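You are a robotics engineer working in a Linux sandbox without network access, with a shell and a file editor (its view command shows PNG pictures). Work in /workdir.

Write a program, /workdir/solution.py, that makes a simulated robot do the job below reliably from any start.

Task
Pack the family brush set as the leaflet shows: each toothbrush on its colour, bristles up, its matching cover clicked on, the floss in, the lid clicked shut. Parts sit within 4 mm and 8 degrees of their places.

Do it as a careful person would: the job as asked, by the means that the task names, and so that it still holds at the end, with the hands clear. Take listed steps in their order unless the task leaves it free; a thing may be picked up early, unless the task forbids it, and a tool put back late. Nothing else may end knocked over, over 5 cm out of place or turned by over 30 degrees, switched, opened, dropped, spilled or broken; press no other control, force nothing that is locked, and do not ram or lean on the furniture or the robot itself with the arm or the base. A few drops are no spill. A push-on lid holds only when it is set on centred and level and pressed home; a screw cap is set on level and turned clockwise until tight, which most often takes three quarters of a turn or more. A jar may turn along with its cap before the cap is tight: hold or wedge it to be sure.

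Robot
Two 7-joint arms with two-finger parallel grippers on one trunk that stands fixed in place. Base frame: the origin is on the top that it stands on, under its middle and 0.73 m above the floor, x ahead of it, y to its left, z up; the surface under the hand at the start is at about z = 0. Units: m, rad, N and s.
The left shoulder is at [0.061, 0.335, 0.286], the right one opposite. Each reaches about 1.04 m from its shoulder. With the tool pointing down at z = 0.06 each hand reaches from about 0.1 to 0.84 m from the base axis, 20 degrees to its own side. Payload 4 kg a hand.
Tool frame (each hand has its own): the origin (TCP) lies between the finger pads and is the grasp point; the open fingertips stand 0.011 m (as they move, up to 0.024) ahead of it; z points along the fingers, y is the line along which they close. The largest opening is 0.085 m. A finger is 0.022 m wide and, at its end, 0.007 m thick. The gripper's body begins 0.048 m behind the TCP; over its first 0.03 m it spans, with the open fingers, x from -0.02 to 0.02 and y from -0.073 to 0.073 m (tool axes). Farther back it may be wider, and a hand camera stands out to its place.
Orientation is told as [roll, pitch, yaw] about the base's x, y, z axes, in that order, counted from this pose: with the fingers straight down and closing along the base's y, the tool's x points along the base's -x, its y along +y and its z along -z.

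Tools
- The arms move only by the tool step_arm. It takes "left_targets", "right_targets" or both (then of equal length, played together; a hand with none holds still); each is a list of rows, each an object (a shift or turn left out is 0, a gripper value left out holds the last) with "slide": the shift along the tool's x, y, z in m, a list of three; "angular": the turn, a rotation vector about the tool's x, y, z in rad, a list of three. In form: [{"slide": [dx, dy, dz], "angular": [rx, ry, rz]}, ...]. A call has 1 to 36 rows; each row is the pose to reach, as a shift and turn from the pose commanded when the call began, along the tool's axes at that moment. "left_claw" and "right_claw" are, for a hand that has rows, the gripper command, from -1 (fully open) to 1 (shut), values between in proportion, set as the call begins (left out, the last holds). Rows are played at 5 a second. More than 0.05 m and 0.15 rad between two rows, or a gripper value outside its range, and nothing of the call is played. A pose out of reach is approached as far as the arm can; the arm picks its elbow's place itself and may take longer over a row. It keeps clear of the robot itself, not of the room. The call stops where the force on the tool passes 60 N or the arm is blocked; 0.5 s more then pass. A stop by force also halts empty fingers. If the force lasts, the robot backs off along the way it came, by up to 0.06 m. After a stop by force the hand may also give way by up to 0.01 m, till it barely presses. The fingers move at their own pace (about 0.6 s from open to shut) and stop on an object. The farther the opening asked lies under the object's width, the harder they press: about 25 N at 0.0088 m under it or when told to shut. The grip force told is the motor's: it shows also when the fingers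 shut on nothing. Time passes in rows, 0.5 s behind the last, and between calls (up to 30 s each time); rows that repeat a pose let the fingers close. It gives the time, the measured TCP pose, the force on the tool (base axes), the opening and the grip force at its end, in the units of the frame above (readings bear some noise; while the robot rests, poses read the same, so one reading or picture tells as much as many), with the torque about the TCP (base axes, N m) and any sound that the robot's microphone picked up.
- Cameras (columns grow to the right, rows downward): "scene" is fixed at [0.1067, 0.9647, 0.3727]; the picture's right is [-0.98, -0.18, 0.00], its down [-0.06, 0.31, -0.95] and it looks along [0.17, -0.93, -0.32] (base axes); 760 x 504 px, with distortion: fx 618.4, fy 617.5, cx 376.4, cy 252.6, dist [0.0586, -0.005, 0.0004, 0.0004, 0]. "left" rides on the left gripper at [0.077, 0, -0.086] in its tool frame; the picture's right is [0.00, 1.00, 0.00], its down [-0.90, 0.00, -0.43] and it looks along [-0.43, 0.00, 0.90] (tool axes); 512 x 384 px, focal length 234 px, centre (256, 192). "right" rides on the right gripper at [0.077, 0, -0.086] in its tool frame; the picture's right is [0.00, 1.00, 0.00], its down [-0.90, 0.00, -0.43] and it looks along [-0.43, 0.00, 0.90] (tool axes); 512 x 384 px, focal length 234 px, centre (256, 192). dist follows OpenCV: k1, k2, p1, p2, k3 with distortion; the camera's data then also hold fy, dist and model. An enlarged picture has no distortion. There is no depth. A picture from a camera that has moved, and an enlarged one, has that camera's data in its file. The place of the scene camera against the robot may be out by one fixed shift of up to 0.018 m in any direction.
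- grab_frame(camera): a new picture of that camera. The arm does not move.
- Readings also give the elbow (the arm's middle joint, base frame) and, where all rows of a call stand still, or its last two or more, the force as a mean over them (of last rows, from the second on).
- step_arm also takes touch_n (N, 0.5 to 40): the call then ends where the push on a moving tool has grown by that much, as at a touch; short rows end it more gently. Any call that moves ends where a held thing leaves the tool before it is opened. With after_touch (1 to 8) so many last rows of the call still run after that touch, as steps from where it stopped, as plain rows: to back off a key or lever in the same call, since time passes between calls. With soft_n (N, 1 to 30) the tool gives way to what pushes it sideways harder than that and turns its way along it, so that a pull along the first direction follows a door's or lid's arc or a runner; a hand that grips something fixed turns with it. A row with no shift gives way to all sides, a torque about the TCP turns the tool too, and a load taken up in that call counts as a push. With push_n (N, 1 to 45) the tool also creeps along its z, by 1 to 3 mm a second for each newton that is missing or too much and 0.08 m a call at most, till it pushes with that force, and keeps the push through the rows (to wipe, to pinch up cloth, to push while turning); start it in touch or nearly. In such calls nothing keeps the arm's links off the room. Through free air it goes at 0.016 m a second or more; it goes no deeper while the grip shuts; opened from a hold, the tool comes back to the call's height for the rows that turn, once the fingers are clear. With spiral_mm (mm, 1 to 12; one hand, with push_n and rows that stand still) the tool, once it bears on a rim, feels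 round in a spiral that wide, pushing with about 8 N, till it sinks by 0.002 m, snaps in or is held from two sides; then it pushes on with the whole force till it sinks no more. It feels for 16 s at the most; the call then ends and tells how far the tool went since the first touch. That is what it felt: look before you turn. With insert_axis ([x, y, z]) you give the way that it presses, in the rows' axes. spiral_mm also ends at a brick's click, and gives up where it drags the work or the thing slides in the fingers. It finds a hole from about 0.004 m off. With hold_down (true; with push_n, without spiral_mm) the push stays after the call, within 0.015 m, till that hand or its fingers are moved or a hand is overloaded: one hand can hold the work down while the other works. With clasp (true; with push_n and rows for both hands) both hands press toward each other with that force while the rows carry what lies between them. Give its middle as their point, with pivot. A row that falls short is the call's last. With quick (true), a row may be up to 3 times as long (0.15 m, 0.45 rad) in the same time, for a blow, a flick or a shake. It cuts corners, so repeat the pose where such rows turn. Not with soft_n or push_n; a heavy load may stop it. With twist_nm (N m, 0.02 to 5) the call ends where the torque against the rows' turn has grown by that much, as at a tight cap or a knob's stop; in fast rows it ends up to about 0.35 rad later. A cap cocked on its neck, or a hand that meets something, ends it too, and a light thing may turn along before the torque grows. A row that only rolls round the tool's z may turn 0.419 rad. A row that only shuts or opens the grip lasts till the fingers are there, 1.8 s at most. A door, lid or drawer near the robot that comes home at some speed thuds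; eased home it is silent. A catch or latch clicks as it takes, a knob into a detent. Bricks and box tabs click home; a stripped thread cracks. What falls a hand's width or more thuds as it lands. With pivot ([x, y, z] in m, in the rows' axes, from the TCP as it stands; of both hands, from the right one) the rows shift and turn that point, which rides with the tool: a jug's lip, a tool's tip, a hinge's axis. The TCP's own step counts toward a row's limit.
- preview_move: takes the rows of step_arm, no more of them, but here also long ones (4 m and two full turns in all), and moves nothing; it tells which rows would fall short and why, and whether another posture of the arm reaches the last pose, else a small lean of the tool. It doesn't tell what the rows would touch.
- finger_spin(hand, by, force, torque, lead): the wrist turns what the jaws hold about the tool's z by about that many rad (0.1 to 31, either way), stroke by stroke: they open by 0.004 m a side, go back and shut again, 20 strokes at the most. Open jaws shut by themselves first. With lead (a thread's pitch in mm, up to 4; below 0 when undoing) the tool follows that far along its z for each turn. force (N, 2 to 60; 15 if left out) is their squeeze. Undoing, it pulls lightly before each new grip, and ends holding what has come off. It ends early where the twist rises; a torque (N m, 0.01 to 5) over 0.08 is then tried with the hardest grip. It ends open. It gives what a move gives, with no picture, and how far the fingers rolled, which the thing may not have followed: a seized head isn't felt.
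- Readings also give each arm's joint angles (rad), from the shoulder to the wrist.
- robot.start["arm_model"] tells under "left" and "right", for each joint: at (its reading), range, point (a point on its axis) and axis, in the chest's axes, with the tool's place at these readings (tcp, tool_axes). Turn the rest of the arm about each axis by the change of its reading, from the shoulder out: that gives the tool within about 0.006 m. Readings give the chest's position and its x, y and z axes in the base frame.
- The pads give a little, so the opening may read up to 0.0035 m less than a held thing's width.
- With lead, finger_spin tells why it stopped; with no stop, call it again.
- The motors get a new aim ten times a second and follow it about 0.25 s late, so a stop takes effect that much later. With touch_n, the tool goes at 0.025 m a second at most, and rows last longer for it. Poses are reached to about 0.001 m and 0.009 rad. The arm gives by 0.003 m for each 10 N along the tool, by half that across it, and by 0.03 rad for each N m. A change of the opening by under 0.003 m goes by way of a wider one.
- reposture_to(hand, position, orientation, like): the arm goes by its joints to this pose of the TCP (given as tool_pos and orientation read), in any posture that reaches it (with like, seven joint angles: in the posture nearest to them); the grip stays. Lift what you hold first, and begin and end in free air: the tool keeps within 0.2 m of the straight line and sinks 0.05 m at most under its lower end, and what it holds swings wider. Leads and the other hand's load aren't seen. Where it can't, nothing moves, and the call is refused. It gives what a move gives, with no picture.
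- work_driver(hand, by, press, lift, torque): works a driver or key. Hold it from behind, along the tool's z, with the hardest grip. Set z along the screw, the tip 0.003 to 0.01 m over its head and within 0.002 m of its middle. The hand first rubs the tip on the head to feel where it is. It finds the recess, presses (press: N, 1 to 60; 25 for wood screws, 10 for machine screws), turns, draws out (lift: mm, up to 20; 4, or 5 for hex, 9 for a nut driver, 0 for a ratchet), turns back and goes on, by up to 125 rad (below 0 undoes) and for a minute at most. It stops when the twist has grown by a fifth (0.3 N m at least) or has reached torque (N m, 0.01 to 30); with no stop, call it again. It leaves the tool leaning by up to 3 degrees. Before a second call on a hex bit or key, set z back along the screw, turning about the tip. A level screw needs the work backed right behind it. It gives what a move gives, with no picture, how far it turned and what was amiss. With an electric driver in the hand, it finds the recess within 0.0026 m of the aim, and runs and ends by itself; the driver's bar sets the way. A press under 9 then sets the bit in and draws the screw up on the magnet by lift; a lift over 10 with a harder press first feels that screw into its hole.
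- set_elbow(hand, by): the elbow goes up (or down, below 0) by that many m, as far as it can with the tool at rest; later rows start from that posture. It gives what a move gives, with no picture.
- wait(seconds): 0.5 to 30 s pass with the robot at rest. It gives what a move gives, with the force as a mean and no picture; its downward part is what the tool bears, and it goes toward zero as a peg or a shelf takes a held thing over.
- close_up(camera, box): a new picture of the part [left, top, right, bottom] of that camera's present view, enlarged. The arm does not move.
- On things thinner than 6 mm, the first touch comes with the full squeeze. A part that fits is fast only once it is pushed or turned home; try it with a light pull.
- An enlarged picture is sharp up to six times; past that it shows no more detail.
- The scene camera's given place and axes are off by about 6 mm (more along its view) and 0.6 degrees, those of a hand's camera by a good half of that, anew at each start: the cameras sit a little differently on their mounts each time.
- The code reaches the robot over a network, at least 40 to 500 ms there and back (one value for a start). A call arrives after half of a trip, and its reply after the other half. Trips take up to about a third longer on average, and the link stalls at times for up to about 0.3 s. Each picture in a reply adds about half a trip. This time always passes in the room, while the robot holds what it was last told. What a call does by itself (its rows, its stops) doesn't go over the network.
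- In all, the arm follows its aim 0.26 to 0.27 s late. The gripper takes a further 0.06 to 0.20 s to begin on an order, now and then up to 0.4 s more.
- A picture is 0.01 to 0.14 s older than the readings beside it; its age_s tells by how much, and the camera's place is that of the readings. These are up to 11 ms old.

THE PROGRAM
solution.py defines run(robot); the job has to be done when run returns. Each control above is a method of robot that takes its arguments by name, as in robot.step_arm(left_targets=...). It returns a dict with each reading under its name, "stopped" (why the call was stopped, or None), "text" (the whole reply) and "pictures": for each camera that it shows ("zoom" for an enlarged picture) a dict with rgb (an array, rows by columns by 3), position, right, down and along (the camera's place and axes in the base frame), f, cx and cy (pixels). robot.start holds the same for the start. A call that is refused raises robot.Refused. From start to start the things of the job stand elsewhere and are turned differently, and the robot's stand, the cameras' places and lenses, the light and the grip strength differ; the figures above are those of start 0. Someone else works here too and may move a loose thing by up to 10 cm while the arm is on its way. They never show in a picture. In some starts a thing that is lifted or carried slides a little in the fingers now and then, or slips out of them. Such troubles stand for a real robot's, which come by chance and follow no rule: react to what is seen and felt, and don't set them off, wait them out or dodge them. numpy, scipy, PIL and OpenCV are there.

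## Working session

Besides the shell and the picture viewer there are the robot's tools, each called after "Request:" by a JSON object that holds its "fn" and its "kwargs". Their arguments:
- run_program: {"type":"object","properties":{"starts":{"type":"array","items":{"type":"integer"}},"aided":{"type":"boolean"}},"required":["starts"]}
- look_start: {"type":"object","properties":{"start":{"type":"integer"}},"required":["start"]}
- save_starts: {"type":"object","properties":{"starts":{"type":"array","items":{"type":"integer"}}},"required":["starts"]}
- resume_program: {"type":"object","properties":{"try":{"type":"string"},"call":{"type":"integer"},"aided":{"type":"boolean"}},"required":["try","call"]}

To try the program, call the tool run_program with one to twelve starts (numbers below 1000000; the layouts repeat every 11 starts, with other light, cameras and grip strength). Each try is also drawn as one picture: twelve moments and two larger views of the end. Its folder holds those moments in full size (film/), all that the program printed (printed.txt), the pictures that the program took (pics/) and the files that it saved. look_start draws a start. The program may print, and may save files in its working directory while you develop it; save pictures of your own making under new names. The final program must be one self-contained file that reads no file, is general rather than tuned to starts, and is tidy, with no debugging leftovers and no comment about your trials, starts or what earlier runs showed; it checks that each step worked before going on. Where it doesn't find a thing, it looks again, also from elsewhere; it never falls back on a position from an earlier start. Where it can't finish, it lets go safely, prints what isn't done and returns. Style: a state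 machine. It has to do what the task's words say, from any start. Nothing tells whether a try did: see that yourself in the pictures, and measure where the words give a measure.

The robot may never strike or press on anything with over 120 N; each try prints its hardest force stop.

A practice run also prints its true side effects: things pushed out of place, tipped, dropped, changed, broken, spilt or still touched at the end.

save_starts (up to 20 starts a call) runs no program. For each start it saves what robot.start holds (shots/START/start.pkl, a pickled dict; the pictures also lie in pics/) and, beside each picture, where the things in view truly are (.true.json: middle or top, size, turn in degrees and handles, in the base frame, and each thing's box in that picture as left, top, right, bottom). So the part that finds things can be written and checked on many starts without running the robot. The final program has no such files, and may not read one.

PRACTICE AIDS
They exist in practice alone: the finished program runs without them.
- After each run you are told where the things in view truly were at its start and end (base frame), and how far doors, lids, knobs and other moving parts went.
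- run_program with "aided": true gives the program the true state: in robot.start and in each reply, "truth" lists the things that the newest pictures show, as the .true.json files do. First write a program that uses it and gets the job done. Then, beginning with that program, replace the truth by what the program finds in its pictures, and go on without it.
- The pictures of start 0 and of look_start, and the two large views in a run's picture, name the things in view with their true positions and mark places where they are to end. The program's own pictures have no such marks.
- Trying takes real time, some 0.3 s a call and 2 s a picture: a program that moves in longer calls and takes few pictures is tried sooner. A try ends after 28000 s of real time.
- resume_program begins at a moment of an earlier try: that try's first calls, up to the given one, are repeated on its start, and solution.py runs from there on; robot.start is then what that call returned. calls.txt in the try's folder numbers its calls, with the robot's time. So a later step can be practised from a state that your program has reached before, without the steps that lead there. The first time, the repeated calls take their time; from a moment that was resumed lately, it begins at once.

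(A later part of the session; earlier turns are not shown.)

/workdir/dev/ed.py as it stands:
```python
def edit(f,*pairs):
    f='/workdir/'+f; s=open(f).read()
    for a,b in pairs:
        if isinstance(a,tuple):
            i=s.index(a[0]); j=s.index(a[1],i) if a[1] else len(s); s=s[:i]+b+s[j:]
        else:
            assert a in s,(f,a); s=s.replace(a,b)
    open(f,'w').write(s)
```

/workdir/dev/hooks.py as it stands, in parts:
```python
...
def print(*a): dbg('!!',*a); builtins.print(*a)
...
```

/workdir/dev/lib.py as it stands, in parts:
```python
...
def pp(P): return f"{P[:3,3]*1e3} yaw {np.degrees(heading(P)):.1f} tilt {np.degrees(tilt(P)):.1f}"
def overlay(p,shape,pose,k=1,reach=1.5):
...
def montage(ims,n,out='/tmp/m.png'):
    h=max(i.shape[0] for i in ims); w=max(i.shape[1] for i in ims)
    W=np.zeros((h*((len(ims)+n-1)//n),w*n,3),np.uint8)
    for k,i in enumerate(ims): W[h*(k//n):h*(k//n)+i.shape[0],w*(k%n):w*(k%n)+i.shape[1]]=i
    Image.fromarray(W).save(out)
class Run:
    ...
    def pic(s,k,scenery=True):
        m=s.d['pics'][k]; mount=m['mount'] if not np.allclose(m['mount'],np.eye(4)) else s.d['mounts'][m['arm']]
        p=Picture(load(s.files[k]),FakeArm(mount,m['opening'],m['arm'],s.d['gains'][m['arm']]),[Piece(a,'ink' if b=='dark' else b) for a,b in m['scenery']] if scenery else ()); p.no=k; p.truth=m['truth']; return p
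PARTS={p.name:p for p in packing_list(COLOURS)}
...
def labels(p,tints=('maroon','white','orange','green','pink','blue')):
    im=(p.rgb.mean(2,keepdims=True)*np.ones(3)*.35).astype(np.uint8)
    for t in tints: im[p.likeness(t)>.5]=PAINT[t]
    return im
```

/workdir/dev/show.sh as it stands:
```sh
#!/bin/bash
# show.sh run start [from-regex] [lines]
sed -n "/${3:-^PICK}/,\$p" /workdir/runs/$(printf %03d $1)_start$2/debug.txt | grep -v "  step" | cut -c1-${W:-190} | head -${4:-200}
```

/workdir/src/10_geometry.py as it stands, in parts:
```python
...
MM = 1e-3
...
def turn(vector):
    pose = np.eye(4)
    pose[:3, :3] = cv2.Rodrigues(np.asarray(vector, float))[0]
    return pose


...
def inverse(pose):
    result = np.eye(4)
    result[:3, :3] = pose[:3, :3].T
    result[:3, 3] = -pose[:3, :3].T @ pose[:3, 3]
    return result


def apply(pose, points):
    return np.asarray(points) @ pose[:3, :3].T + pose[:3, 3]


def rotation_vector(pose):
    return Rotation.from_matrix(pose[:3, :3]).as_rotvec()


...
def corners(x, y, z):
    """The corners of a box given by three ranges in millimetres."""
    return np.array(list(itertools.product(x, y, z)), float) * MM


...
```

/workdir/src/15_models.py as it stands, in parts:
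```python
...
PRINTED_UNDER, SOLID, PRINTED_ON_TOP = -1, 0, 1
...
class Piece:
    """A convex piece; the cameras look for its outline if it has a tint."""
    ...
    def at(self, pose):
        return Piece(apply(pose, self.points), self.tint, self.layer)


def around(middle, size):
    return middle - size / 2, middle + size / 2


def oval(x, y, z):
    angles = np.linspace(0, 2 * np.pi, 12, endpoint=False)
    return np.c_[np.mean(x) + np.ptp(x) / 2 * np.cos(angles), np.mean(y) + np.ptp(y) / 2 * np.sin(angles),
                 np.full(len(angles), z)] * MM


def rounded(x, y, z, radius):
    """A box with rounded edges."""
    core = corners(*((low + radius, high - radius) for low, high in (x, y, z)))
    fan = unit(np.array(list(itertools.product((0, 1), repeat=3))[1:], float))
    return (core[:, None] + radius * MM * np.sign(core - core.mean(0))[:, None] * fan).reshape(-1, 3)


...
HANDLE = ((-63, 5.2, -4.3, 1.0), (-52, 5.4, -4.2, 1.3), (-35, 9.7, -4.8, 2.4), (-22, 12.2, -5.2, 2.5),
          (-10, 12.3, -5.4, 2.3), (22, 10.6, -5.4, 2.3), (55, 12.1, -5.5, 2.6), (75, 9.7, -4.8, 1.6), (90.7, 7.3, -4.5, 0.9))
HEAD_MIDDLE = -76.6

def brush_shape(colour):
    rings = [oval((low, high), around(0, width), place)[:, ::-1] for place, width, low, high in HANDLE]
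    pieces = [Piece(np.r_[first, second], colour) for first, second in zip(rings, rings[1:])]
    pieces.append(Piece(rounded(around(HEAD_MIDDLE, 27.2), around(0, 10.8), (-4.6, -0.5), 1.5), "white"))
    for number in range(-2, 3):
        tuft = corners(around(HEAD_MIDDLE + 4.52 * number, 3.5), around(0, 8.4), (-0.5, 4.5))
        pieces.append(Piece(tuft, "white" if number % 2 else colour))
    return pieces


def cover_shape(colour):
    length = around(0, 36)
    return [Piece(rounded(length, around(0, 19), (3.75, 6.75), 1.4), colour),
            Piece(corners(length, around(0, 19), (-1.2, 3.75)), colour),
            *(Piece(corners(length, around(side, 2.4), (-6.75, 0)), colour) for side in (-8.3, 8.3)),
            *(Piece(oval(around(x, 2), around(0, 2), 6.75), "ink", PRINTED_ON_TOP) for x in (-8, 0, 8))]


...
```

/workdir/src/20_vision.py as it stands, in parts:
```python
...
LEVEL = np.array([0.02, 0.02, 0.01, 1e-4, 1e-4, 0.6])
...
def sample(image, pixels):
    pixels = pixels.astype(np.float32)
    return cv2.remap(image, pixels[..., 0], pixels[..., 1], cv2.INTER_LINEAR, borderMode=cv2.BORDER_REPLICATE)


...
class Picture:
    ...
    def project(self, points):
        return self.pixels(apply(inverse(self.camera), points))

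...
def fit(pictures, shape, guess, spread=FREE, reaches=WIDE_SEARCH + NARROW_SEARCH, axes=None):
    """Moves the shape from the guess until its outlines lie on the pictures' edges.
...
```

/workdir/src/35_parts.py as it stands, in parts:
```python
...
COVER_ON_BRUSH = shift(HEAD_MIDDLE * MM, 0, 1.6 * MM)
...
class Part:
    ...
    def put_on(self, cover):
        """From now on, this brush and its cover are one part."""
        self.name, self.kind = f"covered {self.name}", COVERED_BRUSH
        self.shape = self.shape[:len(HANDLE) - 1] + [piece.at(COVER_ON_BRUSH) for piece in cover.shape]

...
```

View /tmp/m.png

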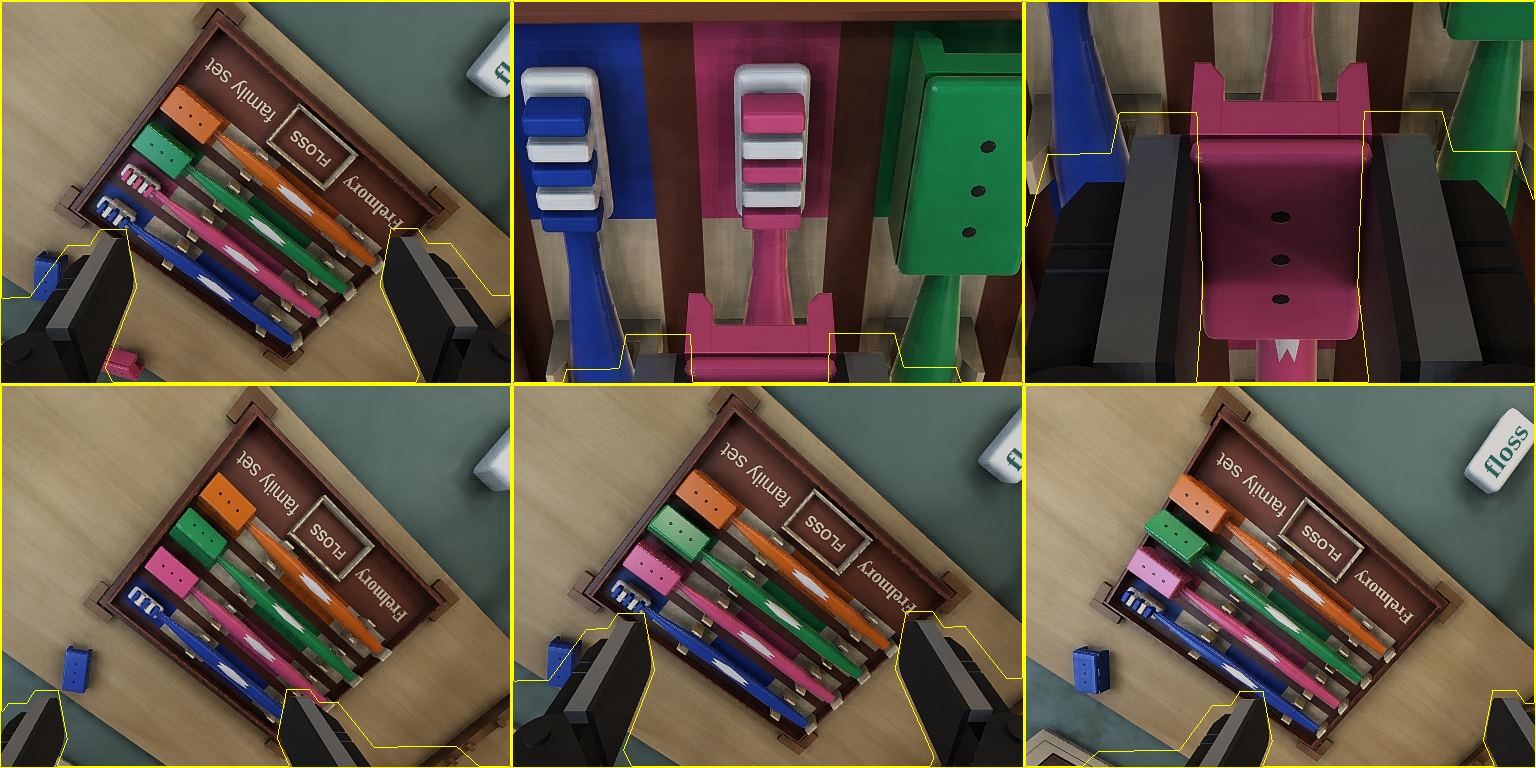

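```bash
cd /workdir && W=175 dev/show.sh 17 3 '^PICK orange cover' 150 | grep -v "^VERIFY\|^SEAT\|in hand\|look_at\|  pick\|unwind" | head -90
```

```text
PICK orange cover call 338 t 366
   plan left cost 3.6 grip [ -0.  -22.8   6.1] z [0.0, 0.97, -0.26] x [-0.0, -0.26, -0.97] w 36 open 52 aside [409.1   9.7  21. ] yaw -0.0 tilt 28.0 (2 calls)
SET_ASIDE orange cover call 348 t 381
SEARCH orange cover call 354 t 392
   examine orange cover pics [72, 73, 74] [407.7   4.1  16.3] yaw -0.0 tilt 0.0 share 0.99/348 TRUE [409.   5.  17.] yaw 180.0 tilt 0
PICK orange cover call 364 t 399
   plan left cost 0.0 grip [ 0.   0.  23.3] z [0.0, 0.0, -1.0] x [-1.0, 0.0, 0.0] w 19 open 35 SEAT (2 calls)
   verify orange cover pics [78, 79, 80] seat[-0.2  0.6  0. ] rot [-0.  0.  0.] share 0.99/148 TRUE [ 247. -107.   28.] yaw -90.0 tilt 0
PICK green cover call 402 t 438
   plan left cost 4.3 grip [ 0.  19.5  1. ] z [-0.0, -0.97, 0.26] x [0.0, 0.26, 0.97] w 36 open 46 aside [409.1   9.7  20.1] yaw 0.0 tilt 90.0 (2 calls)
SET_ASIDE green cover call 412 t 468
SEARCH green cover call 418 t 480
   examine green cover pics [82, 83, 84] [409.1   8.7  19.3] yaw 179.5 tilt 90.5 share 0.92/295 TRUE [410.   9.  20.] yaw 0.0 tilt 90
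PICK green cover call 428 t 486
   plan left cost 2.5 grip [  0.  -18.3  10.6] z [-0.0, 0.87, -0.5] x [-0.0, 0.5, 0.87] w 36 open 52 aside [409.1   9.7  21. ] yaw 120.0 tilt 28.0 (2 calls)
SET_ASIDE green cover call 438 t 498
SEARCH green cover call 443 t 507
   examine green cover pics [86, 87, 88] [412.6  11.3  16.4] yaw 120.4 tilt 0.0 share 0.97/348 TRUE [414.  12.  17.] yaw -60.0 tilt 0
PICK green cover call 454 t 517
   plan left cost 0.0 grip [ 0.   0.  23.3] z [0.0, 0.0, -1.0] x [-1.0, 0.0, 0.0] w 19 open 35 SEAT (2 calls)
   verify green cover pics [92, 93, 94] seat[0.7 0.3 0.1] rot [-0.  0.  0.] share 0.97/154 TRUE [ 278. -106.   28.] yaw -90.0 tilt 0
PICK pink cover call 493 t 553
   plan left cost 0.0 grip [ 0.   0.  23.3] z [0.0, 0.0, -1.0] x [-1.0, 0.0, 0.0] w 19 open 35 SEAT (2 calls)
      SHORT the left arm fell short by 5 mm and 0.01 rad from [ 307.3 -107.    51.8] yaw -89.8 tilt 179.9 to [ 307.3 -107.    76.8] yaw -89.8 tilt 179.9 at [ 305.6 -105.6   72
!! Could not put it in its place and press it home (pink cover): the left arm fell short by 5 mm and 0.01 rad
RECOVER pink cover call 523 t 586
   verify pink brush pics [98, 99, 100] seat[1.3 1.1 0.5] rot [-0.  0.  0.] share 0.38/416 TRUE [307. -29.  26.] yaw -90.0 tilt 0
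   verify covered green brush pics [98, 99, 100] seat[2.4 1.2 0.1] rot [-0.   0.   0.2] share 0.93/343 TRUE [277. -28.  26.] yaw -90.0 tilt 0
SEARCH pink cover call 535 t 594
   examine pink cover pics [101, 102, 103] seat[0.8 1.  0.5] rot [-0.   0.  -0.6] share 0.98/213 TRUE [ 307. -106.   28.] yaw 89.0 tilt 0
SEARCH covered pink brush call 545 t 600
   examine covered pink brush pics [104, 105, 106] seat[0.7 1.2 0.6] rot [0.  0.  0.1] share 0.86/337 TRUE [307. -29.  26.] yaw -90.0 tilt 0
PICK blue cover call 555 t 606
   plan left cost 1.1 grip [-9.9  0.  17.2] z [0.5, 0.0, -0.87] x [-0.87, 0.0, -0.5] w 19 open 35 aside [409.1   9.7  21.8] yaw 0.0 tilt 15.0 (2 calls)
SET_ASIDE blue cover call 565 t 620
SEARCH blue cover call 570 t 628
   examine blue cover pics [108, 109, 110] [410.5   9.3  16.4] yaw 0.2 tilt 0.0 share 0.85/343 TRUE [412.  10.  17.] yaw -180.0 tilt 0
PICK blue cover call 580 t 635
   plan left cost 0.0 grip [ 0.   0.  23.3] z [0.0, 0.0, -1.0] x [-1.0, 0.0, 0.0] w 19 open 35 SEAT (2 calls)
      SHORT the left arm fell short by 5 mm and 0.00 rad from [ 338.  -106.3   51.2] yaw -90.2 tilt 179.8 to [ 337.9 -106.3   76.2] yaw -90.2 tilt 179.8 at [ 335.3 -105.4   71
!! Could not put it in its place and press it home (blue cover): the left arm fell short by 5 mm and 0.00 rad
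RECOVER blue cover call 608 t 668
   verify blue brush pics [114, 115, 116] seat[1.6 0.6 0.1] rot [-0.   0.   0.5] share 0.41/433 TRUE [337. -29.  26.] yaw -90.0 tilt 0
   verify covered green brush pics [114, 115, 116] seat[2.3 1.2 0.4] rot [-0.  -0.   0.2] share 0.87/340 TRUE [277. -28.  26.] yaw -90.0 tilt 0
SEARCH blue cover call 620 t 676
   examine blue cover pics [117, 118, 119] seat[0.6 0.2 0.2] rot [-0.   0.  -0.4] share 0.96/206 TRUE [ 338. -106.   28.] yaw -90.0 tilt 0
SEARCH covered blue brush call 630 t 683
   examine covered blue brush pics [120, 121, 122] seat[ 0.6  0.7 -0.3] rot [-0.   0.   0.4] share 0.91/304 TRUE [337. -29.  26.] yaw -90.0 tilt 0
PICK floss call 640 t 689
   plan right cost 0.7 grip [ 0.  0. 19.] z [0.0, 0.0, -1.0] x [-0.0, -1.0, 0.0] w 48 open 64 SEAT (4 calls)
   verify case pics [125, 126, 127] [-0.9 -0.3 -0.1] rot [-0.   0.   0.2] share 0.75/866 
   verify floss pics [125, 126, 127] seat[ 0.1 -1.   0.2] rot [ 0.   0.  -0.7] share 0.80/241 TRUE [213. -30.  23.] yaw -90.0 tilt 0
   verify covered pink brush pics [125, 126, 127] seat[1.6 0.3 0.4] rot [-0.  -0.   0.2] share 0.71/353 TRUE [308. -29.  26.] yaw -90.0 tilt 0
   verify covered green brush pics [125, 126, 127] seat[ 2.  1. -1.] rot [-0.  -0.   0.3] share 0.65/318 TRUE [277. -28.  26.] yaw -90.0 tilt 0
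SEARCH covered green brush call 680 t 744
   examine covered green brush pics [128, 129, 130] seat[ 5.7  0.9 -0.9] rot [163.6   1.1  -4.4] share 0.75/336 TRUE [277. -28.  26.] yaw -90.0 tilt 0
SEARCH covered pink brush call 690 t 751
   examine covered pink brush pics [131, 132, 133] seat[1.4 0.5 0.8] rot [-0.  0.  0.] share 0.84/306 TRUE [308. -29.  26.] yaw -90.0 tilt 0
PICK covered green brush call 700 t 758
!! Could not take it (covered green brush): no grip reaches it
RECOVER covered green brush call 700 t 758
SEARCH covered green brush call 701 t 760
   examine covered green brush pics [134, 135, 136] seat[ 2.   1.9 -2.4] rot [-148.4   -0.3    0.4] share 0.74/309 TRUE [277. -28.  26.] yaw -90.0 tilt 0
PICK covered green brush call 711 t 765
!! Could not take it (covered green brush): no grip reaches it
RECOVER covered green brush call 711 t 765
SEARCH covered green brush call 712 t 767
   examine covered green brush pics [137, 138, 139] seat[2.8 1.6 0.2] rot [-3.1  0.7  0.3] share 0.66/333 TRUE [277. -28.  26.] yaw -90.0 tilt 0
   examine covered green brush pics [142, 143, 144] [276.7 -90.   12.1] yaw 91.4 tilt 133.4 share 0.53/151 TRUE [277. -28.  26.] yaw -90.0 tilt 0
!! Could not find a part and measure how it lies (covered green brush): it is nowhere to be seen
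RECOVER covered green brush call 782 t 843
SEARCH covered green brush call 783 t 844
   examine covered green brush pics [154, 155, 156] seat[1.3 2.  0.6] rot [-165.9    0.3    3.6] share 0.63/358 TRUE [277. -28.  26.] yaw -90.0 tilt 0
   examine covered green brush pics [159, 160, 161] [275.5 -95.5  14.8] yaw 89.9 tilt 110.2 share 0.35/191 TRUE [277. -28.  26.] yaw -90.0 tilt 0
!! Could not find a part and measure how it lies (covered green brush): it is nowhere to be seen
RECOVER covered green brush call 866 t 965
FINISH covered green brush call 867 t 966
!! Not packed: covered green brush, lid.
calls 871 pics 171 clock 970.1 real 1331
```

```bash
cd /workdir && sed -n '/^PICK pink cover/,/^RECOVER pink/p' runs/017_start3/debug.txt | cut -c1-170 | tail -22; cat > /tmp/a.py <<'E'
from lib import *
r=Run(17,3)
b=PARTS['green brush']; b.put_on(PARTS['green cover'])
case=r.d['cases']['right']
ims=[]
ps=[r.pic(k) for k in (128,129,130)]
f=fit(ps,b.shape,case@b.seat,LEVEL); print(f.share,f.sought,pp(f.pose), ps[0].arm.gains)
for p in ps: ims.append(overlay(p,b.shape,f.pose))
for p in ps: ims.append(labels(p))
montage(ims,3)
E
./py /tmp/a.py
```

```text
      step 501 [ 387.  -226.7   39.7] F [ 0.2  0.  -0.1] w 35.1  
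      step 502 [ 387.  -226.6   39.5] F [ 0.1  0.6 -0.2] w 18.8  
SEAT pink cover call 503 t 564
   look_at_brush pink brush pics [96] [-0.3  0.   0. ] rot [0. 0. 0.] share 0.99/143 
   in hand: chosen [0.1 0.  0. ] rot [-0.  0.  0.] ['0.93', '0.93', '0.91', '0.89'] slid [0.1 0.  0. ] rot [-0.   0.2  0. ] pic 97 bias [0.3 0.8 0.3]
      step feel [ 306.3 -106.1   51.4]
      step 511 [ 307.5 -106.8   52.5] F [ 0.9 -0.5  1.2] w 18.8  
      step 512 [ 307.8 -106.5   52.2] F [ 0.4 -1.3  3.2] w 18.8  
      step 513 [ 307.9 -106.5   52. ] F [-0.6  0.2  4.5] w 18.8  
      step 514 [ 307.7 -106.6   51.8] F [2.5 0.6 8.1] w 18.8  
      step 515 [ 307.9 -106.7   51.7] F [-0.7  0.   9.7] w 18.8  
      step 516 [ 308.  -106.9   51.6] F [ 0.1  1.5 11.4] w 18.8  
      step 517 [ 308.5 -107.    51.6] F [ 0.6  1.2 12.6] w 18.8  
      step 518 [ 308.4 -107.3   50.8] F [ 1.2  1.2 14.2] w 18.8  snap
      step 519 [ 308.2 -107.2   51. ] F [ 2.2 -1.2  6.8] w 18.8  
      step steer [ 307.6 -106.8   51. ]
      step 520 [ 308.1 -107.1   51.1] F [ 2.1 -0.8  7.9] w 18.8  
      step 521 [ 308.  -106.9   51.2] F [ 2.2 -2.1  6.7] w 18.8  
      step 522 [ 308.1 -106.7   52.1] F [0.3 0.3 1.9] w 22.7  
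      SHORT the left arm fell short by 5 mm and 0.01 rad from [ 307.3 -107.    51.8] yaw -89.8 tilt 179.9 to [ 307.3 -107.    76.8] yaw -89.8 tilt 179.9 at [ 305.6 -105.6
!! Could not put it in its place and press it home (pink cover): the left arm fell short by 5 mm and 0.01 rad
RECOVER pink cover call 523 t 586
0.7443820224719101 356 [276.38 -28.14  25.99] yaw 90.1 tilt 0.0 [1.1  1.13 1.23]
```

View /tmp/m.png

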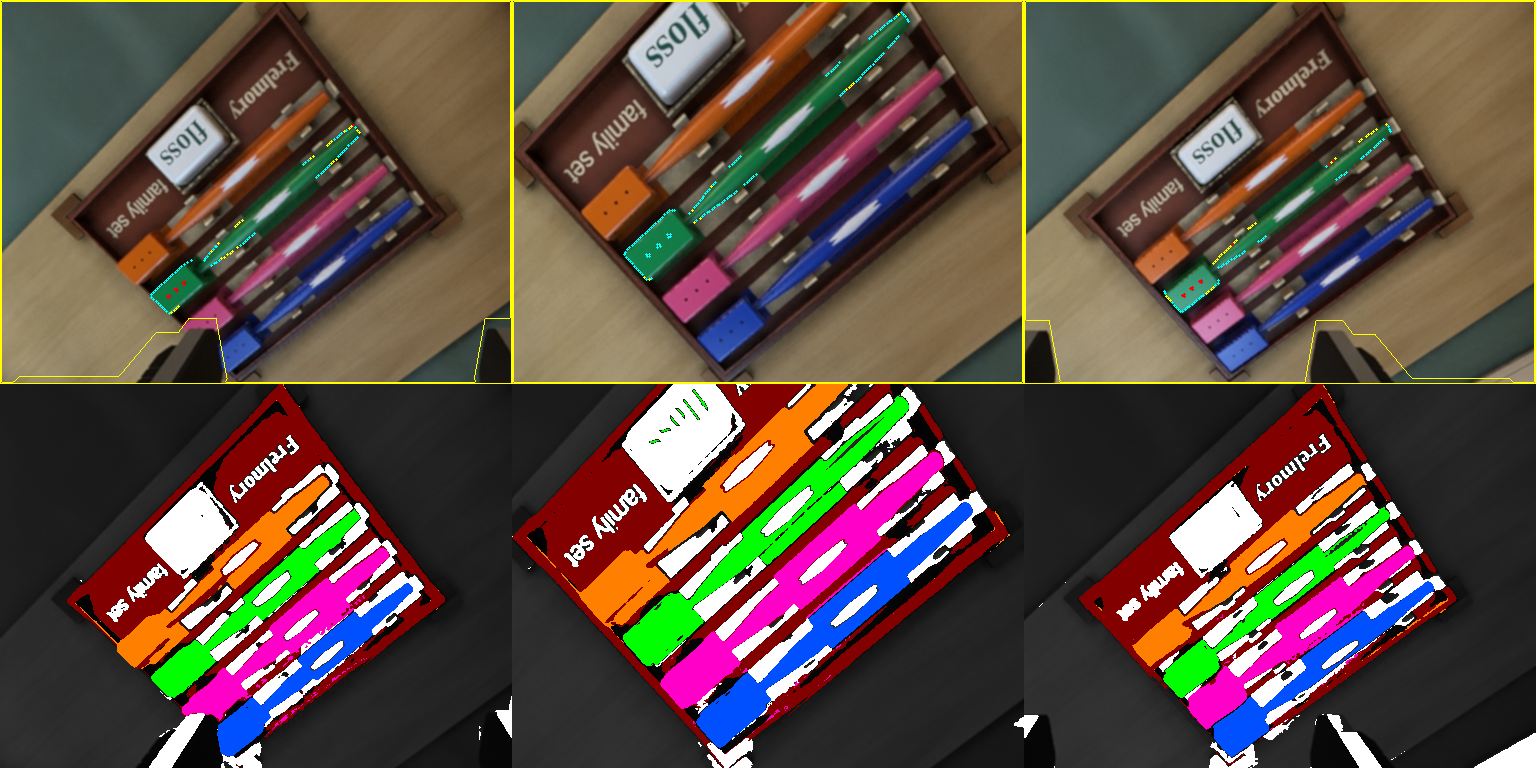

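```bash
cd /workdir && cat > /tmp/a.py <<'E'
from lib import *
ims=[]
for n,st in ((17,1),(17,0),(17,6)):
    r=Run(n,st)
    for l in [l for l in r.log if l['what']=='pick' and 'brush' in l['name']][:4]:
        p=r.pic(l['pics'][0]); pose=l['pose']
        xs,ys=np.arange(-95,95,.25),np.arange(-9,9,.25)
        pts=np.stack(np.broadcast_arrays(xs,ys[:,None],2.3),-1)*MM
        im=np.clip(sample(p.rgb,p.project(apply(pose,pts))),0,255).astype(np.uint8)
        for x in range(-90,95,10): im[:6 if x else 14,int((x+95)*4)]=(255,255,0)
        ims.append(im)
montage(ims,2)
E
./py /tmp/a.py
```

```text
(no output)
```

View /tmp/m.png

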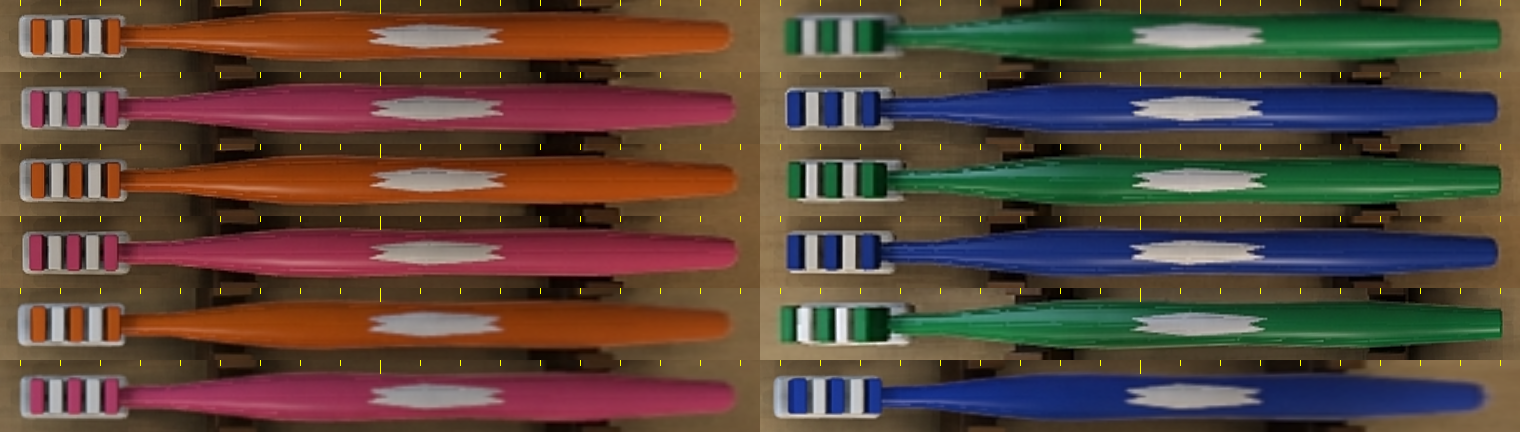

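```bash
cd /workdir && cat > /tmp/e.py <<'E'
from ed import edit
edit('src/15_models.py',
(('def brush_shape','def cover_shape'),'''def handle_shape(colour):
    rings = [oval((low, high), around(0, width), place)[:, ::-1] for place, width, low, high in HANDLE]
    thumb_pad = np.r_[corners((-0.3, 29.3), around(0, 3.4), (2.1,)), corners((8, 21), around(0, 5.6), (2.1,))]
    return [*(Piece(np.r_[first, second], colour) for first, second in zip(rings, rings[1:])),
            Piece(thumb_pad, "white", PRINTED_ON_TOP)]


def brush_shape(colour):
    pieces = handle_shape(colour)
    pieces.append(Piece(rounded(around(HEAD_MIDDLE, 27.2), around(0, 10.8), (-4.6, -0.5), 1.5), "white"))
    for number in range(-2, 3):
        tuft = corners(around(HEAD_MIDDLE + 4.52 * number, 3.5), around(0, 8.4), (-0.5, 4.5))
        pieces.append(Piece(tuft, "white" if number % 2 else colour))
    return pieces


'''))
edit('src/35_parts.py',
('self.shape[:len(HANDLE) - 1] + [','handle_shape(self.tint) + ['))
E
./py /tmp/e.py; cat > /tmp/a.py <<'E'
from lib import *
import copy
def shape_of(name):
    if name.startswith('covered'):
        c=name.split()[1]; return handle_shape(c)+[p.at(COVER_ON_BRUSH) for p in cover_shape(c)]
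    return PARTS[name].shape
for n,st in ((17,3),(17,1),(16,7)):
    r=Run(n,st); cnt=0
    L=[l for l in r.log if l['what'] in('examine',) and 'covered' in l['name']][:4]
    for l in L:
        ps=[r.pic(k) for k in l['pics']]; sh=shape_of(l['name']); case=r.d['cases'][ps[0].arm.name]
        seat=case@PARTS[l['name'].replace('covered ','')].seat
        t=time.time()
        out=[]
        for roll in (0,-.4,.4,np.pi):
            f=fit(ps,sh,seat@turn(roll*X)); d=inverse(seat)@f.pose
            out.append(f"{np.degrees(rotation_vector(d))[0]:.0f}:{f.share:.2f}/{f.merit}")
        f=fit(ps,sh,seat,LEVEL); 
        print(n,st,l['name'],out,'level',round(f.share,2),(inverse(seat)@f.pose)[:3,3]*1e3,round(time.time()-t,1))
E
./py /tmp/a.py
```

```text
17 3 covered pink brush ['2:0.88/330', '2:0.87/327', '2:0.87/329', '-172:0.76/170'] level 0.86 [0.69 1.24 0.16] 0.5
17 3 covered blue brush ['-1:0.92/343', '-1:0.92/343', '-1:0.92/342', '-171:0.76/162'] level 0.91 [ 0.57  0.73 -0.62] 0.6
17 3 covered green brush ['1:0.72/209', '1:0.73/217', '1:0.72/206', '163:0.72/147'] level 0.76 [2.25 1.41 0.03] 0.7
17 3 covered pink brush ['-0:0.86/300', '-0:0.86/300', '0:0.85/296', '176:0.77/153'] level 0.84 [1.15 0.46 0.26] 0.7
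17 1 covered green brush ['-32:0.88/359', '-32:0.88/359', '-32:0.88/359', '160:0.56/46'] level 0.49 [-0.83  1.34  3.37] 0.7
17 1 covered green brush ['-32:0.86/311', '-32:0.86/311', '-32:0.86/313', '167:0.58/54'] level 0.52 [-1.04  1.37  3.2 ] 0.6
17 1 covered green brush ['-32:0.89/341', '-32:0.89/341', '-32:0.89/340', '162:0.58/54'] level 0.52 [-0.99  1.37  3.39] 0.5
17 1 covered green brush ['-32:0.88/323', '-32:0.87/320', '-32:0.88/322', '152:0.63/81'] level 0.52 [-1.08  1.37  2.81] 0.5
```

```bash
cd /workdir && grep -h "examine" runs/01[4-7]*/debug.txt | grep -v covered | awk '{for(i=1;i<=NF;i++) if($i=="share"){split($(i+1),a,"/"); print a[1], $0}}' | sort -n | head -24 | cut -c1-170; grep -h "examine" runs/01[4-7]*/debug.txt | wc -l
```

```text
0.17    examine floss pics [44, 45, 46] [338.3 441.7  29.7] yaw 0.1 tilt 158.8 share 0.17/346 TRUE [ 85. 231.   9.] yaw -175.0 tilt 0
0.34    examine floss pics [47, 48, 49] [ 446.4 -181.1   11.2] yaw -35.3 tilt 95.6 share 0.34/216 TRUE [ 85. 231.   9.] yaw -175.0 tilt 0
0.35    examine pink brush pics [130, 131, 132] seat[10.1 -1.2  2.3] rot [  1.1 175.5  -6.7] share 0.35/275 TRUE [259. 119.  26.] yaw -90.0 tilt 0
0.36    examine floss pics [41, 42, 43] [323.8 442.4   7. ] yaw -164.0 tilt 95.5 share 0.36/170 TRUE [ 85. 231.   9.] yaw -175.0 tilt 0
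0.38    examine pink brush pics [110, 111, 112] seat[-9.2 -1.   2.6] rot [-0.  -0.   0.4] share 0.38/506 TRUE [259. 119.  26.] yaw -90.0 tilt 0
0.40    examine blue brush pics [159, 160, 161] seat[ 4.1  0.3 -2.7] rot [177.    1.4  -1.3] share 0.40/336 TRUE [288. 118.  26.] yaw -89.0 tilt 0
0.43    examine orange brush pics [132, 133, 134] [246.9 137.   23.3] yaw 88.4 tilt 175.2 share 0.43/326 TRUE [247. 143.  27.] yaw -91.0 tilt 1
0.45    examine pink brush pics [104, 105, 106] [257.3 162.3  22.7] yaw -89.7 tilt 178.9 share 0.45/335 TRUE [259. 119.  26.] yaw -90.0 tilt 0
0.47    examine orange brush pics [115, 116, 117] [246.6 125.3  23.6] yaw 89.4 tilt 176.5 share 0.47/349 TRUE [247. 143.  27.] yaw -91.0 tilt 1
0.49    examine orange brush pics [127, 128, 129] [244.8  78.   22.2] yaw 87.6 tilt 9.0 share 0.49/267 TRUE [247. 143.  27.] yaw -91.0 tilt 1
0.49    examine orange brush pics [48, 49, 50] [304.8 358.6  24.6] yaw -88.8 tilt 10.1 share 0.49/326 TRUE [305. 372.  26.] yaw -90.0 tilt 8
0.49    examine orange brush pics [98, 99, 100] [246.8 134.1  24.9] yaw 88.1 tilt 172.3 share 0.49/345 TRUE [247. 143.  27.] yaw -91.0 tilt 1
0.50    examine orange brush pics [110, 111, 112] [244.5  79.5  19.6] yaw 87.8 tilt 172.1 share 0.50/266 TRUE [247. 143.  27.] yaw -91.0 tilt 1
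0.50    examine orange brush pics [93, 94, 95] [244.7  77.4  23.2] yaw 87.6 tilt 7.7 share 0.50/265 TRUE [247. 143.  27.] yaw -91.0 tilt 1
0.52    examine floss pics [44, 45, 46] [185.9 478.   -0.9] yaw -89.9 tilt 88.6 share 0.52/272 TRUE [ 85. 231.   9.] yaw -175.0 tilt 0
0.56    examine blue brush pics [151, 152, 153] seat[-2.5  0.3 -0.6] rot [-0.  -0.   0.7] share 0.56/486 TRUE [288. 118.  26.] yaw -89.0 tilt 0
0.56    examine orange brush pics [126, 127, 128] seat[-2.6  1.3 -3. ] rot [-164.4    0.2   -0.2] share 0.56/380 TRUE [247. 167.  26.] yaw -90.0 tilt 0
0.56    examine pink brush pics [127, 128, 129] seat[-2.  -0.7 -3.7] rot [-175.4   -0.6   -0.5] share 0.56/331 TRUE [259. 119.  26.] yaw -90.0 tilt 0
0.57    examine blue brush pics [174, 175, 176] seat[-2.2  0.2  0.1] rot [0.  0.  0.7] share 0.57/438 TRUE [288. 118.  26.] yaw -89.0 tilt 0
0.57    examine orange brush pics [118, 119, 120] seat[-2.5  1.2 -3.8] rot [-166.1    0.2   -0.2] share 0.57/376 TRUE [247. 167.  26.] yaw -90.0 tilt 0
0.57    examine orange brush pics [94, 95, 96] seat[-2.4  1.3 -3.5] rot [-166.4    0.2    0. ] share 0.57/373 TRUE [247. 167.  26.] yaw -90.0 tilt 0
0.57    examine pink brush pics [101, 102, 103] seat[-0.6 -0.9 -3.3] rot [179.4   0.7  -0.2] share 0.57/369 TRUE [259. 119.  26.] yaw -90.0 tilt 0
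0.57    examine pink brush pics [96, 97, 98] seat[-1.2 -0.7 -0. ] rot [0.  0.  0.4] share 0.57/491 TRUE [259. 119.  26.] yaw -90.0 tilt 0
0.58    examine floss pics [41, 42, 43] seat[  3.3  -4.9 -12. ] rot [-71.3  -0.3  -0.1] share 0.58/295 TRUE [ 85. 231.   9.] yaw -175.0 tilt 0
216
```

```bash
cd /workdir && grep "examine" runs/01[4-7]*/debug.txt | grep -v covered | awk '{for(i=1;i<=NF;i++) if($i=="share"){split($(i+1),a,"/"); if (a[1]>0.58 && a[1]<0.82) print a[1], $0}}' | sort -n | sed 's/runs.//; s/.debug.txt: *examine//' | cut -c1-160; grep -n -B6 -A12 "305. 372" runs/01[4-7]*/debug.txt | grep -v " step" | cut -c1-190 | head -40
```

```text
0.59 016_start7 pink brush pics [107, 108, 109] seat[-0.9 -0.8  0.6] rot [-0.  -0.   0.4] share 0.59/490 TRUE [259. 119.  26.] yaw -90.0 tilt 0
0.61 016_start7 blue brush pics [156, 157, 158] seat[-2.1  0.1 -3.2] rot [174.3   1.1  -0.3] share 0.61/392 TRUE [288. 118.  26.] yaw -89.0 tilt 0
0.62 016_start7 pink brush pics [122, 123, 124] seat[-0.8 -0.9  0.5] rot [0.  0.  0.4] share 0.62/443 TRUE [259. 119.  26.] yaw -90.0 tilt 0
0.64 016_start7 blue brush pics [179, 180, 181] [287.4 156.4  26.5] yaw -89.4 tilt 0.0 share 0.64/230 TRUE [288. 118.  26.] yaw -89.0 tilt 0
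0.67 016_start7 blue brush pics [162, 163, 164] seat[-1.8  0.  -3.6] rot [174.5   1.    0.1] share 0.67/327 TRUE [288. 118.  26.] yaw -89.0 tilt 0
0.75 016_start0 orange brush pics [123, 124, 125] [246.1 210.6  23. ] yaw -90.1 tilt 162.8 share 0.75/246 TRUE [247. 167.  26.] yaw -90.0 tilt 0
0.77 016_start0 orange brush pics [99, 100, 101] [245.9 209.9  24.1] yaw -90.1 tilt 161.9 share 0.77/264 TRUE [247. 167.  26.] yaw -90.0 tilt 0
0.78 016_start0 lid pics [44, 45, 46] [ 344.4 -160.2   46.3] yaw 28.1 tilt 0.0 share 0.78/433 TRUE [ 345. -161.   32.] yaw 28.0 tilt 0
0.78 016_start3 lid pics [57, 58, 59] [ 247.7 -381.2   44.9] yaw 16.1 tilt 3.1 share 0.78/428 TRUE [ 248. -380.   30.] yaw -164.0 tilt 4
0.78 017_start3 green brush pics [58, 59, 60] seat[-1.4  0.9 -0.1] rot [-0.  -0.  -0.1] share 0.78/450 TRUE [277. -31.  26.] yaw -90.0 tilt 0
0.79 016_start0 orange brush pics [115, 116, 117] [246.1 210.4  23.4] yaw -90.0 tilt 171.5 share 0.79/237 TRUE [247. 167.  26.] yaw -90.0 tilt 0
0.79 016_start1 lid pics [50, 51, 52] [ 331.3 -159.    45.5] yaw 30.3 tilt 0.0 share 0.79/426 TRUE [ 331. -159.   32.] yaw 30.0 tilt 0
0.79 017_start1 lid pics [53, 54, 55] [ 331.3 -159.2   45.7] yaw 30.2 tilt 0.0 share 0.79/426 TRUE [ 331. -159.   32.] yaw 30.0 tilt 0
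0.80 016_start0 orange brush pics [107, 108, 109] [246.  210.7  23.5] yaw -90.1 tilt 162.6 share 0.80/237 TRUE [247. 167.  26.] yaw -90.0 tilt 0
0.80 016_start7 floss pics [206, 207, 208] seat[-0.2 -0.1  0.1] rot [-0.  -0.  -0.5] share 0.80/625 TRUE [163. 120.  23.] yaw -90.0 tilt 0
runs/016_start0/debug.txt-31-SEAT orange brush call 189 t 234
runs/016_start0/debug.txt-32-!! Could not put it in its place and press it home (orange brush): stopped in row 9 (left hand): the held thing left the tool; the commanded pose is now the meas
runs/016_start0/debug.txt-33-RECOVER orange brush call 191 t 237
runs/016_start0/debug.txt-35-SEARCH orange brush call 193 t 240
runs/016_start0/debug.txt:36:   examine orange brush pics [48, 49, 50] [304.8 358.6  24.6] yaw -88.8 tilt 10.1 share 0.49/326 TRUE [305. 372.  26.] yaw -90.0 tilt 8
runs/016_start0/debug.txt:37:   examine orange brush pics [53, 54, 55] [304.4 372.7  27.4] yaw 90.4 tilt 7.4 share 0.92/743 TRUE [305. 372.  26.] yaw -90.0 tilt 8
runs/016_start0/debug.txt-38-PICK orange brush call 222 t 264
runs/016_start0/debug.txt-39-   plan True right cost 1.3 grip [ 1.4  0.  17.4] z [0.15, -0.0, -0.99] x [0.99, -0.0, 0.15] w 12 open 28 SEAT
runs/016_start0/debug.txt:40:   pick orange brush pics [56] [-0.7 -0.5  0.1] rot [-0. -0. -0.] share 0.86/221 TRUE [305. 372.  26.] yaw -90.0 tilt 8
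runs/016_start0/debug.txt-41-      feel [305.2 371.6  45.5]
runs/016_start0/debug.txt-44-SEAT orange brush call 233 t 287
runs/016_start0/debug.txt-45-   look_in_hand orange brush pics [57] [-0.6  0.1 -2.1] rot [ 0.   0.5 -0.1] share 0.96/92 
runs/016_start0/debug.txt-46-   look_in_hand orange brush pics [57] [0.9 0.2 0.4] rot [ 0.1  5.3 -0.3] share 0.85/85 
runs/016_start0/debug.txt-47-   look_in_hand orange brush pics [57] [-1.1  0.1 -1.5] rot [ 0.   0.1 -0.1] share 0.93/90 
runs/016_start0/debug.txt-48-      feel [248.3 171.8  46.7]
runs/016_start0/debug.txt-50-      press 
```

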